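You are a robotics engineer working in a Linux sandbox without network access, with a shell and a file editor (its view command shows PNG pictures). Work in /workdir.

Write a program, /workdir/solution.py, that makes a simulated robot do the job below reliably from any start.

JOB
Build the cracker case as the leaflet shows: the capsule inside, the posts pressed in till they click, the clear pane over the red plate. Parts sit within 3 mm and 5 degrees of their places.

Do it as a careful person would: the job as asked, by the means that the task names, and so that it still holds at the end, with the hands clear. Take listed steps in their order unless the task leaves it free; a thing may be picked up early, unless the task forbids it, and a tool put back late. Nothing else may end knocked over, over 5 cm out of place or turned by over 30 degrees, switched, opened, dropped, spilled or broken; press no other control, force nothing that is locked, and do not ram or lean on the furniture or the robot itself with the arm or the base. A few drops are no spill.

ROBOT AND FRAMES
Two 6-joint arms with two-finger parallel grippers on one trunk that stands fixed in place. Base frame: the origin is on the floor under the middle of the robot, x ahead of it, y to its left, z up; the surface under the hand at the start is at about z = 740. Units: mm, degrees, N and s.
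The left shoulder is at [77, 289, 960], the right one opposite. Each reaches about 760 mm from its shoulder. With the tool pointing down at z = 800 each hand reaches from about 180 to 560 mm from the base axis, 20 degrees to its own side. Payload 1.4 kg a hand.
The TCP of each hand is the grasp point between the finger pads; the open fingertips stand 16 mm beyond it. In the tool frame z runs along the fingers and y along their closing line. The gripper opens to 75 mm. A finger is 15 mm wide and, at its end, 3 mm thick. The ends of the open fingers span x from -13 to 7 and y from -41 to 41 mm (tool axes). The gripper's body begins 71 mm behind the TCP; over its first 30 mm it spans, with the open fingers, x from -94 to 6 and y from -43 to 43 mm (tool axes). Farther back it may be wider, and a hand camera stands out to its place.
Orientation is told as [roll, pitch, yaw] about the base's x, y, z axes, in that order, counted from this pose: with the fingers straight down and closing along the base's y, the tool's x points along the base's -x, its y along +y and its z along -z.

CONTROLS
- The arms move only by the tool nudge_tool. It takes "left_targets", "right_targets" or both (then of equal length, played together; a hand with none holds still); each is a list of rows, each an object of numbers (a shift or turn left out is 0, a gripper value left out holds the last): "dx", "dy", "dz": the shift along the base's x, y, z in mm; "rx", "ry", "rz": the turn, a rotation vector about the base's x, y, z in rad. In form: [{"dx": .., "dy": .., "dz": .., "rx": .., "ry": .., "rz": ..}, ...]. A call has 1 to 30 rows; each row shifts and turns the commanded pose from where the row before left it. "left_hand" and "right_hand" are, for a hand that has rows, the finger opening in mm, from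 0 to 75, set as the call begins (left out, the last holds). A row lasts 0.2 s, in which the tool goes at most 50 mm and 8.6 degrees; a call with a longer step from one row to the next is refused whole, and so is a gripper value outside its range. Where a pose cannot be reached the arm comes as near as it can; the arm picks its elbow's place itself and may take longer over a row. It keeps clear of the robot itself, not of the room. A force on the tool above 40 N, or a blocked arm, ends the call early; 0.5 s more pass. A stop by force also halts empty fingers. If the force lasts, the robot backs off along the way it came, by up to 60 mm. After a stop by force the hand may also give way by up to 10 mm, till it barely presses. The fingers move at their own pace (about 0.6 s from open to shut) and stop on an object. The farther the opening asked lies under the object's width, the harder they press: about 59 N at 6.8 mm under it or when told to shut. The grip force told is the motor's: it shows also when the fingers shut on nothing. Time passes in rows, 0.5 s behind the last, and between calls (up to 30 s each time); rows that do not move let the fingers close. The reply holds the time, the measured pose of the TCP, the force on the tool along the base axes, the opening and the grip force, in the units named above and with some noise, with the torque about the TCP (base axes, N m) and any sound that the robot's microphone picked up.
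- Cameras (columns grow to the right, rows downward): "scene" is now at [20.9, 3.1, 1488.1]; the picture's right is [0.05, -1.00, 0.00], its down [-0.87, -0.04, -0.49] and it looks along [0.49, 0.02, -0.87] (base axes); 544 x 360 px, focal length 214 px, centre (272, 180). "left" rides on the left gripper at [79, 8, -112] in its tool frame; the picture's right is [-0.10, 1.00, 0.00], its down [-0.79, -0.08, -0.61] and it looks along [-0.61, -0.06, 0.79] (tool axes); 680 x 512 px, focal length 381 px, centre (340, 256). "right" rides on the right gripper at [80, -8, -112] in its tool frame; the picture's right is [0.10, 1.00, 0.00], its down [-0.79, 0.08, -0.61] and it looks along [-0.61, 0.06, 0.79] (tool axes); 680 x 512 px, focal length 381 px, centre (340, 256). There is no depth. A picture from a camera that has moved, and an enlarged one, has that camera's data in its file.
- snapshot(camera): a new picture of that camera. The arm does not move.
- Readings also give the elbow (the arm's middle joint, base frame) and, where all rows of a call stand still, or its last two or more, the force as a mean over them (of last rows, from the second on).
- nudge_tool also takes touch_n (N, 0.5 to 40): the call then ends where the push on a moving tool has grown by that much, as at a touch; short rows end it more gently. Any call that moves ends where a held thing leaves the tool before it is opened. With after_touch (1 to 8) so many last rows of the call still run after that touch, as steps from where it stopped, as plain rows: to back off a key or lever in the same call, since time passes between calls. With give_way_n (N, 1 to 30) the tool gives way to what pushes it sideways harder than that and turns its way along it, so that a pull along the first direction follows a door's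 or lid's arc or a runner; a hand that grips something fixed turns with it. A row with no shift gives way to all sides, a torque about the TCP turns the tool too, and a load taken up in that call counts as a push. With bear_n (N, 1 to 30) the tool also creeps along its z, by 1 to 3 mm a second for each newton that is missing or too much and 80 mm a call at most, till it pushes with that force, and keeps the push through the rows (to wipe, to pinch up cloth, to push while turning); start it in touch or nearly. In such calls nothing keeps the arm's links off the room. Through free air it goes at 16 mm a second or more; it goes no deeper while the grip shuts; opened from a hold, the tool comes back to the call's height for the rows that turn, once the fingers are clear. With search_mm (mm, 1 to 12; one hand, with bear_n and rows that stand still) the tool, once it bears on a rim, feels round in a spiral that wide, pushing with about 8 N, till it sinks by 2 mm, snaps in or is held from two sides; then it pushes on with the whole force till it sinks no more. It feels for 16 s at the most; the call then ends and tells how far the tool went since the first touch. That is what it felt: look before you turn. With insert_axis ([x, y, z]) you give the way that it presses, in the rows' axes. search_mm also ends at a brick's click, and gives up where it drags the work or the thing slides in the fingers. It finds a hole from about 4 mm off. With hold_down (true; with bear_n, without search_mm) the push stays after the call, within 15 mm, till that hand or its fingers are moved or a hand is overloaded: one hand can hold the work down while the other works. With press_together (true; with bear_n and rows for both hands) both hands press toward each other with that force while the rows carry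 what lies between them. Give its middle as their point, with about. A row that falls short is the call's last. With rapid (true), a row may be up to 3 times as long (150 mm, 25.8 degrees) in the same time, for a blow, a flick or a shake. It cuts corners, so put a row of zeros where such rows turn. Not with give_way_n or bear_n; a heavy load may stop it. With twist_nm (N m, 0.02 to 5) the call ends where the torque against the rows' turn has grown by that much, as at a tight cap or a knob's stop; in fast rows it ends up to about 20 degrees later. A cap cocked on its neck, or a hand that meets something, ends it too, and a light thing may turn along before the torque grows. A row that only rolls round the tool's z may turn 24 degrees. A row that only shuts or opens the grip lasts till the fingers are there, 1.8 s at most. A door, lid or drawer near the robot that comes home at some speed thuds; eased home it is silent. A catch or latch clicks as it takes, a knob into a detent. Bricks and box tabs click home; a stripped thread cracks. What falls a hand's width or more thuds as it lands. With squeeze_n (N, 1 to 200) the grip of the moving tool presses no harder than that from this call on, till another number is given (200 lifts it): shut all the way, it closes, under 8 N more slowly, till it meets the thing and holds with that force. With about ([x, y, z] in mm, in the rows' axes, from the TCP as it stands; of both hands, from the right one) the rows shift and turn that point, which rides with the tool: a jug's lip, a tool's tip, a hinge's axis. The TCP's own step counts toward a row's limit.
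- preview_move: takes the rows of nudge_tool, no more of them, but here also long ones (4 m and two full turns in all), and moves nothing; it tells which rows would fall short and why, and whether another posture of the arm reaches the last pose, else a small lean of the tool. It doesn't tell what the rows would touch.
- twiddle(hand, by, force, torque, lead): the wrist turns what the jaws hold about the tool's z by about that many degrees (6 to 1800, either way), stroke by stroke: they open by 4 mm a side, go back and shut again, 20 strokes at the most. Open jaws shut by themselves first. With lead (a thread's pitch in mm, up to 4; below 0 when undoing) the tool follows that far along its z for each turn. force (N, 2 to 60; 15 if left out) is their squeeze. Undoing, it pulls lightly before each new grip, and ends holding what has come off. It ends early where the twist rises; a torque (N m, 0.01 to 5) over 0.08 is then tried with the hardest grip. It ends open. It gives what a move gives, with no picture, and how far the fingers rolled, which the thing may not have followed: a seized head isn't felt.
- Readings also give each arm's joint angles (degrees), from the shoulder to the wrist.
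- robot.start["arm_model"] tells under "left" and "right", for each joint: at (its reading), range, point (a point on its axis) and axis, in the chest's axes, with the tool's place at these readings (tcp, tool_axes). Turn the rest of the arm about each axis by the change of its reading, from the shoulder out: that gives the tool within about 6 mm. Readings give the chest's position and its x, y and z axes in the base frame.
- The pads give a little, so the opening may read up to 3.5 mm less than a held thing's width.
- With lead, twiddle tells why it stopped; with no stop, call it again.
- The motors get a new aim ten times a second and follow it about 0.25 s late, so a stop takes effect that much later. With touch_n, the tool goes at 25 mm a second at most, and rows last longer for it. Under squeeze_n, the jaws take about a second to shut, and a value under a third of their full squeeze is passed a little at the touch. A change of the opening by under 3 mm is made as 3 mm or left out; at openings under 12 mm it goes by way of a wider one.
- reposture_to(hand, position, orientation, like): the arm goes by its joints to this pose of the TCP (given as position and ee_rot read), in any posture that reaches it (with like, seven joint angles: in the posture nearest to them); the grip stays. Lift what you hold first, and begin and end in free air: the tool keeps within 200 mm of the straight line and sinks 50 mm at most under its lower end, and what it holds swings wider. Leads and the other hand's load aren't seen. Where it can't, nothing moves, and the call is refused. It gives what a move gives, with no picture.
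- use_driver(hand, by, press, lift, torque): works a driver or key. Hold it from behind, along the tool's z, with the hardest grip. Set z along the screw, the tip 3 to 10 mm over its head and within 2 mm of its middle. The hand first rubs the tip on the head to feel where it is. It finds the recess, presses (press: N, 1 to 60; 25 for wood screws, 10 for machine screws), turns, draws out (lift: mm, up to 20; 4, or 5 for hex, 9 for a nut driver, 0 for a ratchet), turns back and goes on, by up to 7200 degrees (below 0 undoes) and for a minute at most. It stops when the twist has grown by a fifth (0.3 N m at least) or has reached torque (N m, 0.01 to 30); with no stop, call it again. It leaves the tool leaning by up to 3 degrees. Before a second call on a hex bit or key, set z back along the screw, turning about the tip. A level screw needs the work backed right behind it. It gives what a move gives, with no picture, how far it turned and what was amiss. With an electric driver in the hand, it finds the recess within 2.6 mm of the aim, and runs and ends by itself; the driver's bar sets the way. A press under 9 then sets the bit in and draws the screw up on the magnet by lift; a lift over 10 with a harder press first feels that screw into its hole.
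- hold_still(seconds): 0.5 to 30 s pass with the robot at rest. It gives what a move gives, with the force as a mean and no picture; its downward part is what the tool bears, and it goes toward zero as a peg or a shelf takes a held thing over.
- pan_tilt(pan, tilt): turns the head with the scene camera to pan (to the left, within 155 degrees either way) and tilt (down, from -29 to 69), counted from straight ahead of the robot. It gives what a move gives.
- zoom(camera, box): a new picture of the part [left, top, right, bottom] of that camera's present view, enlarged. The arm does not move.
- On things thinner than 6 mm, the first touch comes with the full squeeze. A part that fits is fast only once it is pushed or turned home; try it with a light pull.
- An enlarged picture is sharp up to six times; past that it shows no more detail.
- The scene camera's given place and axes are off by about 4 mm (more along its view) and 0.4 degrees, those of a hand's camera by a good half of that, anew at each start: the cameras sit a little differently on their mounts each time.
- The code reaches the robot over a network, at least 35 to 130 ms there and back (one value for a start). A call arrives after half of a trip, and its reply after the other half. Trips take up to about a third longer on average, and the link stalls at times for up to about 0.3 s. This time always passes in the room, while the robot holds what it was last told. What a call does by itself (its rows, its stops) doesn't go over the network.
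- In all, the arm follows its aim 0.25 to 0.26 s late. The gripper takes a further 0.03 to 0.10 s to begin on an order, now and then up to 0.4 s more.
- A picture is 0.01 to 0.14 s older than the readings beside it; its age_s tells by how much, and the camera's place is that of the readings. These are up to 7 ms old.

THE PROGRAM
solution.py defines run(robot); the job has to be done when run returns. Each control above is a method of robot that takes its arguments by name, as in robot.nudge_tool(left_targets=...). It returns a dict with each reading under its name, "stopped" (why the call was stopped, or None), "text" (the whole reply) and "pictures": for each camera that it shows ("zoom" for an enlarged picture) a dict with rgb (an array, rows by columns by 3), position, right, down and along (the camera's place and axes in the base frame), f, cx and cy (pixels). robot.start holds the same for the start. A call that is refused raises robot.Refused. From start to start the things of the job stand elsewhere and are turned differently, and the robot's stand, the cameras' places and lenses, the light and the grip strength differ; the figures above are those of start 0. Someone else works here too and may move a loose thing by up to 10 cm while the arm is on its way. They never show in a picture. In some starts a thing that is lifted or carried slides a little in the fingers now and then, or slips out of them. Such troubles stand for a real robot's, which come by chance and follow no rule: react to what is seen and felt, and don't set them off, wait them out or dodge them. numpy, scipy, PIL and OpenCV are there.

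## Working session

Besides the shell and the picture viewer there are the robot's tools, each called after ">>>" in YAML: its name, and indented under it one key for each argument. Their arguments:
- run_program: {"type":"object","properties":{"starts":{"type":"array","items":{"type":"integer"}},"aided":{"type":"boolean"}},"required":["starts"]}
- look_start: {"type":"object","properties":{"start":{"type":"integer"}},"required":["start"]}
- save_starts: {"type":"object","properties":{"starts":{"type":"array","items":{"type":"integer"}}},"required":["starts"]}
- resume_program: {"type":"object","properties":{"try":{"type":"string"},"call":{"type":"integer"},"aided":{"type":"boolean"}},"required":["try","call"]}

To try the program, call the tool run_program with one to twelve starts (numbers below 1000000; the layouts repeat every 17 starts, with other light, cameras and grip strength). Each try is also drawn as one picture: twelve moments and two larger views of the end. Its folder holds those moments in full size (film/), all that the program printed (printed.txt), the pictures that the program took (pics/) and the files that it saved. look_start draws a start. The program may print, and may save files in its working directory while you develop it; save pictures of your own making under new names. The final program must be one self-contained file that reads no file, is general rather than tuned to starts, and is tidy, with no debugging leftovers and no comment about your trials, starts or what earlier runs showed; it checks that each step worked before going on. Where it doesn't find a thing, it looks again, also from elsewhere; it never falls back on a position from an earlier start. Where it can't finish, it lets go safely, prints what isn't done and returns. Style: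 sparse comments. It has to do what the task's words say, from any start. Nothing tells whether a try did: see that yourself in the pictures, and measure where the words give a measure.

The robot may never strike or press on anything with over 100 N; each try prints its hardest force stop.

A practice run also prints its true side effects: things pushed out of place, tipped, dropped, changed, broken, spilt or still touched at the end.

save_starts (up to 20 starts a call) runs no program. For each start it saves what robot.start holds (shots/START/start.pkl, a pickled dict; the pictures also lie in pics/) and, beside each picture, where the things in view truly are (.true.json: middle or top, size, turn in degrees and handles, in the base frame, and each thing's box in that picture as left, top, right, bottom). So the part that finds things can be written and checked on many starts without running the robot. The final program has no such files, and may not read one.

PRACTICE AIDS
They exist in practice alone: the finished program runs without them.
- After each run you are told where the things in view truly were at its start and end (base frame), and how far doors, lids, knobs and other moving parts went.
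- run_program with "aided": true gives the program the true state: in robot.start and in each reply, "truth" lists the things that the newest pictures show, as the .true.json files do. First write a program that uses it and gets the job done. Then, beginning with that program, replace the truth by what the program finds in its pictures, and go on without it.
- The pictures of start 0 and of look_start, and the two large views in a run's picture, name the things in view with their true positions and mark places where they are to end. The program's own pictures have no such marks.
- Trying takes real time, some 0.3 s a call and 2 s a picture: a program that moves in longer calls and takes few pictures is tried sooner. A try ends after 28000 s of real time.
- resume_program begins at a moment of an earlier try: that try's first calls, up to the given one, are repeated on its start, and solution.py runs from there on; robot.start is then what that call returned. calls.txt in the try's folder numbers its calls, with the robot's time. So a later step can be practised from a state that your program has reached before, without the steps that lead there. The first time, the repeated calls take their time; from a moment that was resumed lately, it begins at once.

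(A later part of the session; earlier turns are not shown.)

View /workdir/pics/a.png

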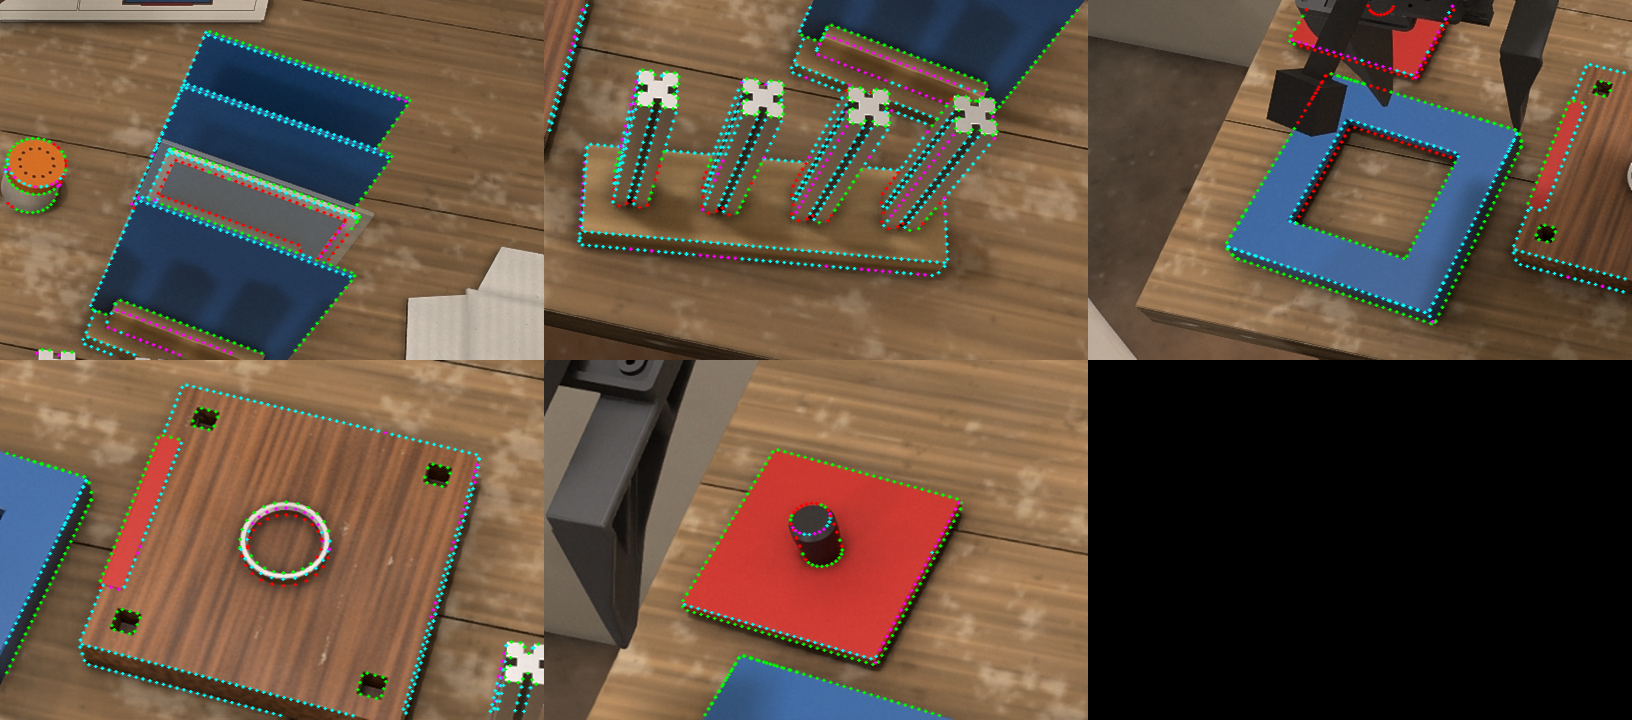

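View /workdir/pics/b.png

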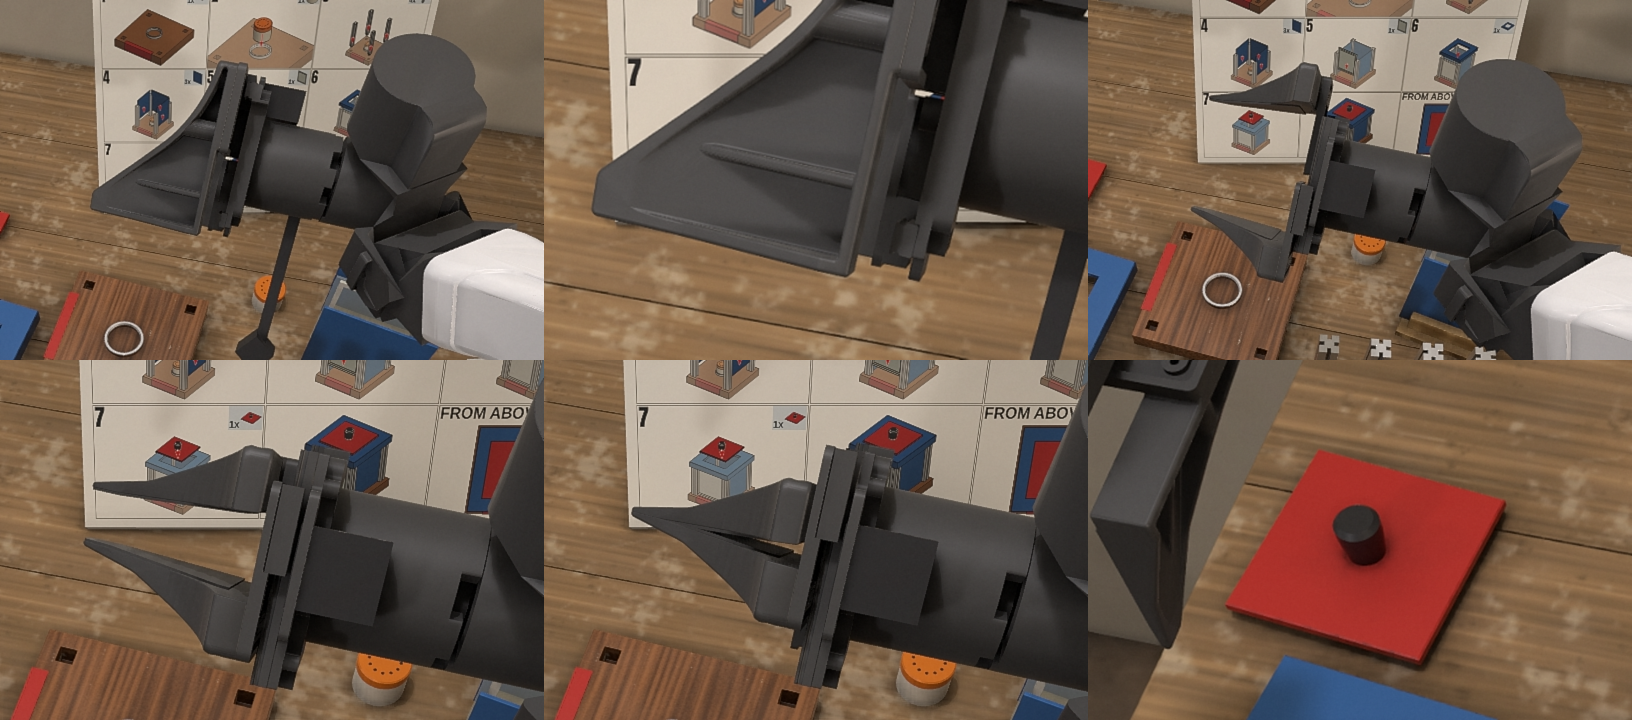

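```bash
cd /workdir && ls -la . src runs shots | head -100 && cat src/a_geometry.py
```

```text
.:
total 84
drwxr-xr-x  7 agent agent  4096 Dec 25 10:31 .
drwxr-xr-x 22 root  root   4096 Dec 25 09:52 ..
-rw-r--r--  1 agent agent   955 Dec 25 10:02 chk.py
-rw-r--r--  1 agent agent   936 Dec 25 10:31 dbg.py
-rw-r--r--  1 agent agent   742 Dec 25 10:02 kin0.py
-rw-r--r--  1 agent agent   639 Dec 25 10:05 mont.py
-rw-r--r--  1 agent agent   723 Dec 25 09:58 montage.py
drwxr-xr-x  2 agent agent  4096 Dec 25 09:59 pics
-rw-r--r--  1 agent agent   936 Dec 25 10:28 rect.py
drwxr-xr-x  9 agent agent  4096 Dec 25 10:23 runs
drwxr-xr-x 19 agent agent  4096 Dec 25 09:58 shots
-rw-r--r--  1 agent agent  5983 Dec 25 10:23 solution.py
drwxr-xr-x  2 agent agent  4096 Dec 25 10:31 src
drwxr-xr-x  3 agent agent  4096 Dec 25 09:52 start0
-rw-r--r--  1 agent agent 22530 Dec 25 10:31 t.py

runs:
total 36
drwxr-xr-x 9 agent agent 4096 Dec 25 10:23 .
drwxr-xr-x 7 agent agent 4096 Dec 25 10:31 ..
drwxr-xr-x 4 agent agent 4096 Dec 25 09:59 002_start6
drwxr-xr-x 4 agent agent 4096 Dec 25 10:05 003_start6
drwxr-xr-x 4 agent agent 4096 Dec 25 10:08 004_start6
drwxr-xr-x 4 agent agent 4096 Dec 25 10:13 005_start6
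drwxr-xr-x 4 agent agent 4096 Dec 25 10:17 006_start6
drwxr-xr-x 4 agent agent 4096 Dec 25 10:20 007_start6
drwxr-xr-x 4 agent agent 4096 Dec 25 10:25 008_start6

shots:
total 76
drwxr-xr-x 19 agent agent 4096 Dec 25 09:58 .
drwxr-xr-x  7 agent agent 4096 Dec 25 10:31 ..
drwxr-xr-x  3 agent agent 4096 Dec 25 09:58 0
drwxr-xr-x  3 agent agent 4096 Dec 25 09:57 1
drwxr-xr-x  3 agent agent 4096 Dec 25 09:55 10
drwxr-xr-x  3 agent agent 4096 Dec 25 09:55 11
drwxr-xr-x  3 agent agent 4096 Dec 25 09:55 12
drwxr-xr-x  3 agent agent 4096 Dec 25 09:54 13
drwxr-xr-x  3 agent agent 4096 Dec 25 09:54 14
drwxr-xr-x  3 agent agent 4096 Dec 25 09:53 15
drwxr-xr-x  3 agent agent 4096 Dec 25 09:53 16
drwxr-xr-x  3 agent agent 4096 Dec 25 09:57 2
drwxr-xr-x  3 agent agent 4096 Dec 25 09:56 3
drwxr-xr-x  3 agent agent 4096 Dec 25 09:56 4
drwxr-xr-x  3 agent agent 4096 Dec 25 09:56 5
drwxr-xr-x  3 agent agent 4096 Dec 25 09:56 6
drwxr-xr-x  3 agent agent 4096 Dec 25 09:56 7
drwxr-xr-x  3 agent agent 4096 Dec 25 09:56 8
drwxr-xr-x  3 agent agent 4096 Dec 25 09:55 9

src:
total 40
drwxr-xr-x 2 agent agent  4096 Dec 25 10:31 .
drwxr-xr-x 7 agent agent  4096 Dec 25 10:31 ..
-rw-r--r-- 1 agent agent  7192 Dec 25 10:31 a_geometry.py
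-rw-r--r-- 1 agent agent 13105 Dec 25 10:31 b_vision.py
-rw-r--r-- 1 agent agent  3022 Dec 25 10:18 dev0.py
-rw-r--r-- 1 agent agent  2274 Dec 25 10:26 kin.py
"""Builds the cracker case: capsule, posts, panes, top frame, lid.

Models of the parts are fitted to the edges in the pictures of all three cameras. The fits place the
parts, and they teach each arm how far it truly is from its readings. Lengths in mm, angles in degrees.
"""
import functools
import itertools

import cv2
import numpy as np
from scipy.spatial import ConvexHull
from scipy.spatial.transform import Rotation

TABLE = 740.0
PLINTH_HEIGHT = 24.0
SOCKET = 70.0
POST_HEIGHT = 130.0
TENON = 14.0
PANE = 128.0
DOWN = np.diag([-1.0, 1.0, -1.0, 1.0])


class Failed(Exception):
    """A step did not work."""


# ---------------------------------------------------------------- poses

def shift(x=0.0, y=0.0, z=0.0):
    T = np.eye(4)
    T[:3, 3] = x, y, z
    return T


def turn(axis, degrees):
    i, j = {'x': (1, 2), 'y': (2, 0), 'z': (0, 1)}[axis]
    T = np.eye(4)
    T[i, i] = T[j, j] = np.cos(np.radians(degrees))
    T[j, i] = np.sin(np.radians(degrees))
    T[i, j] = -T[j, i]
    return T


def flat(x, y, z, yaw):
    return shift(x, y, z) @ turn('z', yaw)


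def pointing(yaw, tilt=0.0):
    """The tool pointing down, its fingers swung forward by tilt, then turned by yaw."""
    return turn('z', yaw) @ turn('y', -tilt) @ DOWN


def yaw_of(T):
    return float(np.degrees(np.arctan2(T[1, 0], T[0, 0])))


def lean_of(T):
    return float(np.degrees(np.arccos(np.clip(T[2, 2], -1, 1))))


def wrap(angle, period=360.0):
    return (angle + period / 2) % period - period / 2


def inv(T):
    out = np.eye(4)
    out[:3, :3] = T[:3, :3].T
    out[:3, 3] = -T[:3, :3].T @ T[:3, 3]
    return out


def apply(T, points):
    return np.asarray(points, float) @ T[:3, :3].T + T[:3, 3]


def exp6(d):
    T = shift(*d[:3])
    T[:3, :3] = Rotation.from_rotvec(d[3:], degrees=True).as_matrix()
    return T


def log6(T):
    return np.r_[T[:3, 3], Rotation.from_matrix(T[:3, :3]).as_rotvec(degrees=True)]


def apart(A, B):
    d = log6(inv(A) @ B)
    return np.linalg.norm(d[:3]), np.linalg.norm(d[3:])


# ---------------------------------------------------------------- shapes

COLOURS = dict(wood=(150, 115, 75), plinth=(135, 85, 55), hole=(35, 20, 12), red=(190, 45, 45),
               blue=(45, 80, 130), orange=(225, 120, 30), white=(185, 180, 172), metal=(112, 92, 72),
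               holder=(150, 115, 60), black=(42, 42, 42), robot=(42, 42, 42))
PAINT = {name: i for i, name in enumerate(COLOURS)}


class Shape:
    """Convex solids, each given as (corners, paint) or (corners, paint, paint of the top)."""

    def __init__(self, solids):
        planes, paints, owner, edges = [], [], [], []
        for k, (corners, paint, *top) in enumerate(solids):
            hull = ConvexHull(corners).equations
            hull = hull[np.unique(np.round(hull, 3) + 0.0, axis=0, return_index=True)[1]]
            on = (np.abs(corners @ hull[:, :3].T + hull[:, 3]) < 0.01).astype(int)
            edges += [corners[pair] for pair in np.argwhere(np.triu(on @ on.T >= 2, 1))]
            planes += list(hull)
            paints += [PAINT[top[0] if top and plane[2] > 0.9 else paint] for plane in hull]
            owner += [k] * len(hull)
        self.planes, self.paints, self.owner, self.edges = map(np.array, (planes, paints, owner, edges))
        self.starts = np.flatnonzero(np.diff(self.owner, prepend=-1))
        self.corners = np.vstack([solid[0] for solid in solids])
        self.middle = (self.corners.min(0) + self.corners.max(0)) / 2
        self.radius = np.linalg.norm(self.corners - self.middle, axis=1).max()

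    def distance(self, points):
        heights = points @ self.planes[:, :3].T + self.planes[:, 3]
        return np.maximum.reduceat(heights, self.starts, axis=-1).min(-1)

    def hit(self, origin, rays):
        """Depth of the first hit of each ray, and the plane that it hits."""
        slope = rays @ self.planes[:, :3].T
        slope[np.abs(slope) < 1e-9] = 1e-9
        t = -(self.planes[:, :3] @ origin + self.planes[:, 3]) / slope
        entering = np.where(slope < 0, t, -np.inf)
        near = np.maximum.reduceat(entering, self.starts, axis=1)
        far = np.minimum.reduceat(np.where(slope > 0, t, np.inf), self.starts, axis=1)
        near[(near > far) | (near < 20)] = np.inf
        first = near.argmin(1)
        return near.min(1), np.where(self.owner == first[:, None], entering, -np.inf).argmax(1)


def box(x, y, z):
    spans = [s if isinstance(s, tuple) else (-s, s) for s in (x, y, z)]
    return np.array(list(itertools.product(*spans)), float)


def drum(radius, z, sides=32):
    a = np.arange(sides) * 2 * np.pi / sides
    return np.array([(radius * np.cos(t), radius * np.sin(t), h) for t in a for h in z])


def around(corners, count=4):
    return [apply(turn('z', k * 360 / count), corners) for k in range(count)]


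def ring(inner, outer, z, count=24):
    c, s = np.cos(np.pi / count), np.sin(np.pi / count)
    return around(np.array([(r * c, r * s * k, h) for r in (inner, outer) for k in (-1, 1) for h in z]), count)


def painted(solids, *paints):
    return [(corners, *paints) for corners in solids]


def hand_solids(opening, side):
    """Fingers, slide, barrel, wrist and camera of a gripper, in its tool frame."""
    solids = []
    for s in (-1, 1):
        def cut(z, back, thick):
            return [(x, s * (opening / 2 + y), z) for x in (back, 7) for y in (0, thick)]
        solids += [np.array(cut(16, -9, 3) + cut(-14, -37, 8)), np.array(cut(-14, -37, 8) + cut(-48, -70, 28))]
    wide = max(52.0, opening / 2 + 28)
    return solids + [box((-94, 8), wide, (-88, -48)), drum(31, (-150, -88), 8) - (44, 0, 0),
                     box((-15, 85), (8 * side - 6, 8 * side + 6), (-130, -116)),
                     box((70, 102), (8 * side - 14, 8 * side + 14), (-137, -105))]


# The plinth's frame lies on its top face, with the red plate toward -y; a post's at its shoulder;
# a pane's in the middle of its lower edge; the others' in the middle of their undersides.
PLINTH = Shape([(box(90, 90, (-PLINTH_HEIGHT, 0)), 'plinth'), (box(52, (-92, -78), (-PLINTH_HEIGHT + 1, 0.3)), 'red')]
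               + painted(around(box(6.6, 6.6, (-1, 0.05)) + (SOCKET, SOCKET, 0)), 'hole')
               + painted(ring(21.2, 25.2, (0, 7)), 'white'))
POST = Shape(painted(around(box((2, 10), (2, 10), (0, POST_HEIGHT))) + [box(5, 5, (0, POST_HEIGHT))], 'metal', 'white'))
BLUE_PANE = Shape([(box(PANE / 2, 1.5, (0, PANE)), 'blue')])
CLEAR_PANE = Shape(painted([box(58, 1.5, (z, z + 5)) for z in (6, 117)]
                           + [box((x, x + 5), 1.5, (6, 122)) for x in (-58, 53)], 'white'))
CAPSULE = Shape([(drum(20, (0, 23)), 'white'), (drum(20.5, (23, 32)), 'orange')])
FRAME = Shape(painted(around(box((50, 86), 86, (10, 20))) + around(box((82, 86), 86, (0, 10))), 'blue'))
LID = Shape([(box(59, 59, (6, 11)), 'red'), (box(48, 48, (0, 6)), 'red'), (drum(11, (11, 37), 24), 'black')])
POST_HOLDER = Shape([(box(105, 28, (0, 22)), 'holder')])
PANE_SLOTS = (-67.5, -22.5, 22.5, 67.5)
PANE_HOLDER = Shape(painted([box(60, 90, (0, 10))] + [box(50, (y + a, y + b), (10, 34)) for y in PANE_SLOTS
                                                     for a, b in ((-10, -2), (2, 10))], 'holder'))
```

```bash
cd /workdir && cat src/b_vision.py && cat src/kin.py && cat src/dev0.py
```

```text
# ---------------------------------------------------------------- fitting models to pictures

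FEATURES = np.array([[1 / 3, 1, 0], [1 / 3, -1, -1], [1 / 3, 0, 1]], np.float32) * np.float32([0.5, 1, 1])
SHADES = np.log(np.array(list(COLOURS.values())) + 20.0) @ FEATURES


class Node:
    """A pose relative to a parent, with its uncertainty along and about its own axes."""

    def __init__(self, T, sigma=0.0, parent=None, shape=None, name=''):
        self.parent, self.shape, self.name = parent, shape, name
        self.put(T, sigma)

    def put(self, T, sigma):
        self.T = T.copy()
        sigma = np.ravel(sigma).astype(float)
        self.cov = np.diag(np.repeat(sigma, 6 // len(sigma)) ** 2 + 1e-8)

    def loosen(self, sigma):
        sigma = np.ravel(sigma).astype(float)
        self.cov = self.cov + np.diag(np.repeat(sigma, 6 // len(sigma)) ** 2)

    def attach(self, parent, sigma):
        pose = self.pose
        self.parent = parent
        self.put(inv(parent.pose) @ pose if parent else pose, sigma)

    @property
    def pose(self):
        return self.parent.pose @ self.T if self.parent else self.T

    @property
    def at(self):
        return self.pose[:3, 3]

    def chain(self):
        return [self] + (self.parent.chain() if self.parent else [])


class View:
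    """A picture and the node of the camera that took it."""

    def __init__(self, picture, camera):
        self.rgb, self.camera, self.f = np.ascontiguousarray(picture['rgb'][:, :, :3]), camera, float(picture['f'])
        self.centre = np.array([picture['cx'], picture['cy']]) - 0.5
        self.size = np.array(self.rgb.shape[1::-1])

    def smooth(self):
        return cv2.GaussianBlur(self.rgb.astype(np.float32), (0, 0), 0.7)

    def shades(self):
        return np.log(self.smooth + 20) @ FEATURES

    def project(self, points):
        p = apply(inv(self.camera.pose), points)
        return p[..., :2] / np.maximum(p[..., 2:], 1.0) * self.f + self.centre

    def inside(self, pixels, margin=0):
        return ((pixels > margin) & (pixels < self.size - 1 - margin)).all(-1)

    def rays(self, pixels):
        d = (np.asarray(pixels, float) - self.centre) / self.f
        return np.concatenate([d, np.ones_like(d[..., :1])], -1) @ self.camera.pose[:3, :3].T

    def on_plane(self, pixels, z):
        rays = self.rays(pixels)
        return self.camera.at + rays * (z - self.camera.at[2]) / rays[..., 2:]

    def cast(self, pixels, bodies):
        """Depth, paint and normal of what the model shows at these pixels."""
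        rays, origin = self.rays(pixels), self.camera.at
        depth, paint, normal = np.full(len(rays), np.inf), np.zeros(len(rays), int), np.zeros((len(rays), 3))
        unit = rays / np.linalg.norm(rays, axis=1, keepdims=True)
        for body in bodies:
            T, shape = body.pose, body.shape
            to_middle = apply(T, shape.middle) - origin
            near = np.flatnonzero(to_middle @ to_middle - (unit @ to_middle) ** 2 < shape.radius ** 2)
            if len(near):
                t, plane = shape.hit(apply(inv(T), origin), rays[near] @ T[:3, :3])
                closer = t < depth[near]
                near, plane = near[closer], plane[closer]
                depth[near], paint[near] = t[closer], shape.paints[plane]
                normal[near] = shape.planes[plane, :3] @ T[:3, :3].T
        return depth, paint, normal


class Edges:
    """Points along the edges of one body that a view should show."""

    def __init__(self, view, body, scene, spacing=7.0):
        self.view, self.body = view, body
        T, edges = body.pose, body.shape.edges
        to_camera = inv(view.camera.pose) @ T
        ends = apply(to_camera, edges)
        length = np.linalg.norm(np.diff(view.project(apply(T, edges)), axis=1)[:, 0], axis=1)
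        count = np.where((ends[..., 2].max(1) > 25) & (length > 2), np.clip(length // spacing, 1, 120), 0).astype(int)
        edge = np.repeat(np.arange(len(edges)), count)
        along = (np.arange(len(edge)) - np.repeat(np.cumsum(count) - count, count) + 0.5) / count[edge]
        direction = edges[edge, 1] - edges[edge, 0]
        points = edges[edge, 0] + direction * along[:, None]
        depth = apply(to_camera, points)[:, 2]
        pixels = view.project(apply(T, points))
        keep = view.inside(pixels, 4) & (depth > 25)
        edge, direction, points, depth, pixels = (a[keep] for a in (edge, direction, points, depth, pixels))
        tangent = view.project(apply(T, points + direction * 0.01)) - pixels
        normal = tangent[:, ::-1] * (1, -1) / (np.linalg.norm(tangent, axis=1, keepdims=True) + 1e-12)
        rays = np.vstack([pixels + normal * k for k in (-0.05, 0.05, -1.8, 1.8)])
        d, paint, facing = (a.reshape(4, len(pixels), *a.shape[1:]) for a in view.cast(rays, scene))
        touches = np.abs(d[:2] - depth) < 1.0
        same = touches.all(0) & (paint[0] == paint[1]) & ((facing[0] * facing[1]).sum(1) > 0.9)
        keep = touches.any(0) & (d[:2].min(0) > depth - 1.0) & ~same & (paint != PAINT['robot']).all(0)
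        self.points, self.normal, self.pixels, self.depth, edge = (a[keep] for a in (points, normal, pixels, depth, edge))
        step = (SHADES[paint[1]] - SHADES[paint[0]])[keep]
        size = np.linalg.norm(step, axis=1)
        self.known = (size > 0.3) & ((paint[0] == paint[2]) & (paint[1] == paint[3]))[keep]
        self.step = step / np.maximum(size, 0.3)[:, None]
        self.full = np.where(self.known, np.clip(0.4 * size, 0.12, 0.3), 0.09)
        self.trust = np.where(self.known, 1.0, 0.4) / np.sqrt(np.maximum(np.bincount(edge)[edge] / 3, 1))

    def __len__(self):
        return len(self.points)

    def response(self, change):
        """How well changes of shade across the points (points, ..., 3) match the expected ones; 1 is good."""
        shape = (-1,) + (1,) * (change.ndim - 2)
        signed = (change * self.step.reshape(shape + (3,))).sum(-1)
        plain = np.sqrt((change * change).sum(-1))
        return np.where(self.known.reshape(shape), signed, plain) / self.full.reshape(shape)

    def search(self, reach):
        """Finds up to four edges in the picture within reach of each point."""
        s = np.arange(-reach - 4, reach + 5, dtype=float)
        n = self.normal[:, None]
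        grid = self.pixels[:, None] + n * s[:, None]
        profile = np.mean([cv2.remap(self.view.smooth, (grid + k * n[..., ::-1] * (1, -1)).astype(np.float32), None,
                                     cv2.INTER_LINEAR, borderMode=cv2.BORDER_REPLICATE) for k in (-2, -1, 0, 1, 2)], 0)
        shade = np.log(profile + 20) @ FEATURES
        r = self.response(shade[:, 2:] - shade[:, :-2]) * 1.6
        peak = np.where((r[:, 3:-3] >= r[:, 2:-4]) & (r[:, 3:-3] > r[:, 4:-2]), r[:, 3:-3], 0)
        best = np.argsort(-peak, axis=1)[:, :4]
        rows = np.arange(len(peak))[:, None]
        strength = peak[rows, best]
        self.strength = np.clip(strength - 0.3, 0, 1) * np.sqrt(np.maximum(strength, 0) / (strength[:, :1] + 1e-6))
        slope = np.linalg.norm(profile[:, 2:] - profile[:, :-2], axis=2)
        best = best + 3
        best += np.argmax([slope[rows, best + k] for k in (-1, 0, 1)], 0) - 1
        a, b, c = (slope[rows, best + k] for k in (-1, 0, 1))
        self.offset = s[1:-1][best] + np.clip((a - c) / np.minimum(2 * (a - 2 * b + c), -1e-6), -0.6, 0.6)

    def misfit(self):
        now = self.view.project(apply(self.body.pose, self.points))
        return self.offset - ((now - self.pixels) * self.normal).sum(1)[:, None]

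    def slack(self):
        return np.hypot(0.45, 0.12 * self.view.f / self.depth)

    def matched(self):
        near = np.abs(self.misfit()) < 2.5 * self.slack()[:, None]
        return np.minimum(2 * (self.strength * near).max(1), 1)

    def jacobian(self, nodes):
        """Pixels (points, 2) that the points move for each freedom of the nodes."""
        camera, world = self.view.camera.pose, apply(self.body.pose, self.points)
        p = apply(inv(camera), world)
        g = (camera[:3, :2].T - (p[:, :2] / p[:, 2:])[..., None] * camera[:3, 2]) * (self.view.f / p[:, 2])[:, None, None]
        J = np.zeros((len(p), 2, 6 * len(nodes)))
        moves, sees = self.body.chain(), self.view.camera.chain()
        for k, node in enumerate(nodes):
            sign = (node in moves) - (node in sees)
            if sign:
                T = node.pose
                J[..., 6 * k:6 * k + 3] = sign * g @ T[:3, :3]
                J[..., 6 * k + 3:6 * k + 6] = sign * np.radians(np.cross((world - T[:3, 3])[:, None], g) @ T[:3, :3])
        return J


def visible_edges(views, bodies, scene, spacing=7.0):
    return [e for e in (Edges(v, b, scene, spacing) for v in views for b in bodies) if len(e)]


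def scatter(view, bodies, scene, node, rng):
    """The step of a node, within its uncertainty, that brings the bodies' edges onto those of the picture."""
    groups = visible_edges([view], bodies, scene, 14.0)
    if not groups:
        return np.zeros(6)
    root = np.linalg.cholesky(node.cov)
    slopes = [(e.jacobian([node]) @ root).astype(np.float32) for e in groups]
    motion = np.vstack(slopes).reshape(-1, 6)
    metric = motion.T @ motion / len(motion)
    total = sum(e.trust.sum() for e in groups)
    tries = np.vstack([np.zeros(6), rng.normal(size=(900, 6)) * 1.3])
    widest = np.clip(np.sqrt(np.trace(metric)) / 3, 2, 9)
    for blur in np.geomspace(widest, 1.2, 5):
        image = cv2.GaussianBlur(view.shades, (0, 0), blur)
        score = -0.003 * total * (tries ** 2).sum(1)
        for e, J in zip(groups, slopes):
            at = e.pixels[:, None].astype(np.float32) + (J @ tries.T.astype(np.float32)).transpose(0, 2, 1)
            across = (e.normal[:, None] * blur * 1.2).astype(np.float32)
            change = np.subtract(*(cv2.remap(image, at + k * across, None, cv2.INTER_LINEAR,
                                             borderMode=cv2.BORDER_REPLICATE) for k in (1, -1)))
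            r = np.clip(e.response(change) * 0.6, -0.5, 1)
            score += (e.trust * np.where(e.known, 1, 0.6 / blur ** 0.5)) @ r
        leaders = []
        for i in np.argsort(-score)[:200]:
            if len(leaders) < 8 and all((tries[i] - o) @ metric @ (tries[i] - o) > (0.5 * blur) ** 2 for o in leaders):
                leaders.append(tries[i])
        spread = np.linalg.cholesky(np.linalg.inv(metric / (0.45 * blur) ** 2 + np.eye(6) * 2))
        tries = np.vstack([leaders, np.repeat(leaders, 50, 0) + rng.normal(size=(50 * len(leaders), 6)) @ spread.T])
    return root @ tries[0]


def fit(views, bodies, scene, nodes, rough=(), reach=7):
    """Moves the nodes till the bodies' edges lie on those of the views, and narrows their uncertainty.

    rough lists (view, bodies, node) for nodes that have to be searched for first. Returns, for each
    body, the share of its edges that were found and how much edge there was to find.
    """
    priors = [node.T.copy() for node in nodes]
    belief = np.zeros((6 * len(nodes),) * 2)
    for k, node in enumerate(nodes):
        belief[6 * k:6 * k + 6, 6 * k:6 * k + 6] = np.linalg.inv(node.cov)
    rng = np.random.default_rng(0)
    for view, guides, node in rough:
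        node.T = node.T @ exp6(scatter(view, guides, scene, node, rng))
    groups, H = [], belief
    for widths in ((reach / 2, reach / 3, reach / 4), (reach / 4, reach / 7, 0, 0, 0)):
        groups = visible_edges(views, bodies, scene)
        for e in groups:
            e.search(int(max(4, 2.2 * widths[0])))
            e.slopes = np.einsum('ni,nij->nj', e.normal, e.jacobian(nodes))
        for width in widths:
            H = belief.copy()
            pull = -belief @ np.concatenate([log6(inv(T) @ node.T) for T, node in zip(priors, nodes)])
            for e in groups:
                r, sigma = e.misfit(), np.hypot(e.slack(), width)[:, None]
                w = e.strength * np.exp(-0.5 * (r / (1.3 * sigma)) ** 2)
                w *= e.trust[:, None] / (w.sum(1, keepdims=True) + 0.15) / sigma ** 2
                H += e.slopes.T @ (e.slopes * w.sum(1)[:, None])
                pull += e.slopes.T @ (w * r).sum(1)
            for node, step in zip(nodes, np.linalg.solve(H, pull).reshape(-1, 6)):
                node.T = node.T @ exp6(step)
    cov = np.linalg.inv(H)
    for k, node in enumerate(nodes):
        node.cov = cov[6 * k:6 * k + 6, 6 * k:6 * k + 6]
    return Match(groups, nodes, cov)


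class Match:
    """The outcome of a fit."""

    def __init__(self, groups, nodes, cov):
        self.groups, self.nodes, self.cov = groups, nodes, cov
        self.found = [e.matched() for e in groups]

    def tally(self, body=None, camera=None):
        pairs = [(e.trust, found) for e, found in zip(self.groups, self.found)
                 if body in (None, e.body) and camera in (None, e.view.camera)]
        return sum(t @ f for t, f in pairs), sum(t.sum() for t, _ in pairs)

    def share(self, body=None, camera=None):
        found, total = self.tally(body, camera)
        return found / (total + 1.0)
def wrap(a, period=360.0):
    return (a + period / 2) % period - period / 2
def fk(hand, q):
    s = 1 if hand == 'left' else -1
    q1, q2, _, q4, q5, q6, q7 = q
    A = Ro.from_euler('z', -s * q1, degrees=True).as_matrix()
    Y = lambda a: A @ Ro.from_euler('y', a, degrees=True).as_matrix()
    p2 = np.array([60, 300 * s, 960.]) + 20 * A[:, 0]
    p4 = p2 + 264 * Y(q2)[:, 2]
    p5 = p4 + Y(q2 + q4 - 90) @ [245, 0, 60]
    B = Y(q2 + q4 + q5 - 180)
    w = p5 - 74 * B[:, 2]
    R = B @ Ro.from_euler('XZ', [s * (q6 - 90), s * q7], degrees=True).as_matrix() @ DOWN
    return w + R @ [44, 0, 166.3], R
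def ik(hand, p, R):
    s = 1 if hand == 'left' else -1
    w = p - R @ [44, 0, 166.3] - [60, 300 * s, 960.]
    az = np.degrees(np.arctan2(w[1], w[0]))
    A = Ro.from_euler('z', az, degrees=True).as_matrix()
    P, ro, sp = Ro.from_matrix(A.T @ R @ DOWN).as_euler('YXZ', degrees=True)
    r = np.hypot(w[0], w[1]) - 20 + 74 * np.sin(np.radians(P)); z = w[2] + 74 * np.cos(np.radians(P))
    L = np.hypot(245, 60); d = np.hypot(r, z)
    bend = np.degrees(np.arccos(np.clip((d * d - 264 ** 2 - L * L) / (2 * 264 * L), -1, 1)))
    q2 = np.degrees(np.arctan2(r, z) - np.arctan2(L * np.sin(np.radians(bend)), 264 + L * np.cos(np.radians(bend))))
    q4 = bend + np.degrees(np.arctan2(60, 245))
    return np.array([-s * az, q2, 0, q4, P + 180 - q2 - q4, 90 + s * ro, s * sp])
def ikv(hand, p, R):
    s = 1 if hand == 'left' else -1
    w = p - R @ [44, 0, 166.3] - [60, 300 * s, 960.]
    az = np.arctan2(w[..., 1], w[..., 0]); c, n = np.cos(az)[..., None], np.sin(az)[..., None]
    M = R @ DOWN
    m0, m1, m2 = c * M[..., 0, :] + n * M[..., 1, :], c * M[..., 1, :] - n * M[..., 0, :], M[..., 2, :]
    P, ro, sp = np.arctan2(m0[..., 2], m2[..., 2]), -np.arcsin(np.clip(m1[..., 2], -1, 1)), np.arctan2(m1[..., 0], m1[..., 1])
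    r, z = np.hypot(w[..., 0], w[..., 1]) - 20 + 74 * np.sin(P), w[..., 2] + 74 * np.cos(P)
    L = np.hypot(245, 60)
    bend = np.arccos(np.clip((r * r + z * z - 264 ** 2 - L * L) / (2 * 264 * L), -1, 1))
    q2 = np.arctan2(r, z) - np.arctan2(L * np.sin(bend), 264 + L * np.cos(bend))
    q4 = bend + np.arctan2(60, 245)
    return np.degrees(np.stack([-s * az, q2, 0 * az, q4, P + np.pi - q2 - q4, np.pi / 2 + s * ro, s * sp], -1))
import numpy as np, cv2, pickle, time
from scipy.spatial.transform import Rotation as Ro
DOWN=np.diag([-1.,1,-1])
def rot(rpy): return Ro.from_euler('xyz',rpy,degrees=True).as_matrix()@DOWN
def tool(yaw,tilt,roll=0): return Ro.from_euler('z',yaw,degrees=True).as_matrix()@Ro.from_euler('y',-tilt,degrees=True).as_matrix()@Ro.from_euler('x',roll,degrees=True).as_matrix()@DOWN
class D:
    def __init__(s,robot):
        s.robot=robot; s.r=robot.start; s.log=[]; s.pics={}
        s.cmd={h:s.pose(h) for h in('left','right')}
    def pose(s,h): return np.array(s.r[h+'_position']),rot(s.r[h+'_ee_rot'])
    def go(s,h,p,R,step=40,still=0,**kw):
        p0,R0=s.cmd[h]; d=np.array(p)-p0; w=Ro.from_matrix(R@R0.T).as_rotvec()
        n=int(max(1,np.ceil(np.linalg.norm(d)/step),np.ceil(np.degrees(np.linalg.norm(w))/7)))
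        rows=[s.row(h,p0+d*(k+1)/n,Ro.from_rotvec(w*(k+1)/n).as_matrix()@R0) for k in range(n)]+[{'dx':0}]*still
        s.r=s.robot.nudge_tool(**{h+'_targets':rows},**kw)
        s.show(h); return s.r
    def show(s,h):
        p,R=s.pose(h); pc,Rc=s.cmd[h]
        if 0: print(h[0],s.r['time_s'],'cmd',np.round(pc,1),'err',np.round(p-pc,1),np.round(np.degrees(Ro.from_matrix(R@Rc.T).as_rotvec()),1),'F',s.r[h+'_force'],'q',s.r[h+'_joint angles'],s.r['stopped'],list(s.r.get('pictures',{})))
        s.log.append((h,pc,Rc,{k:v for k,v in s.r.items() if k!='pictures'}))
    def pic(s,cam,name,box=None):
        r=s.robot.snapshot(camera=cam) if box is None else s.robot.zoom(camera=cam,box=[int(b) for b in box])
        p=dict(r['pictures'][cam if box is None else 'zoom']); p['reply']={k:v for k,v in r.items() if k!='pictures'}; p['cam']=cam
        s.pics[name]=p; cv2.imwrite('v_'+name+'.png',p['rgb'][:,:,::-1]); return p
    def save(s): pickle.dump((s.log,s.pics),open('data.pkl','wb'))
    def via(s,qs,h='right',**kw):
        rows=[]
        for q in qs:
            rows.append(s.row(h,*fk(h,q)))
        s.r=s.robot.nudge_tool(**{h+'_targets':rows},**kw); s.show(h)
    def note(s,t): s.log.append(t)
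    def row(s,h,p1,R1):
        p0,R0=s.cmd[h]; a=np.round(p1-p0,1); w=np.round(Ro.from_matrix(R1@R0.T).as_rotvec(),3)
        s.cmd[h]=(p0+a,Ro.from_rotvec(w).as_matrix()@R0)
        return dict(zip(('dx','dy','dz','rx','ry','rz'),map(float,np.r_[a,w])))
    def jgo(s,h,p,R,**kw):
        q0=ik(h,*s.cmd[h]); q1=ik(h,np.array(p,float),R); n=int(max(2,np.ceil(np.abs(q1-q0).max()/3.5)))
        qs=[q0+(q1-q0)*(k+1)/n for k in range(n)]
        for i in range(0,n,30): s.via(qs[i:i+30],h,**kw)
        print(h,np.round(q1),np.round(s.pose(h)[0]-p,1),s.r['stopped'])
    def at(s,cam,name,P,size):
        p=s.robot.snapshot(camera=cam)['pictures'][cam] if cam!='scene' else s.robot.start['pictures']['scene']
        q=np.array([p['right'],p['down'],p['along']])@(np.array(P)-p['position']); u=q[:2]/q[2]*p['f']+[p['cx'],p['cy']]
        r=size/q[2]*p['f']/2; a=p['cx']/p['cy']
        return s.pic(cam,name,[max(0,u[0]-r*a),max(0,u[1]-r),min(2*p['cx'],u[0]+r*a),min(2*p['cy'],u[1]+r)])
```

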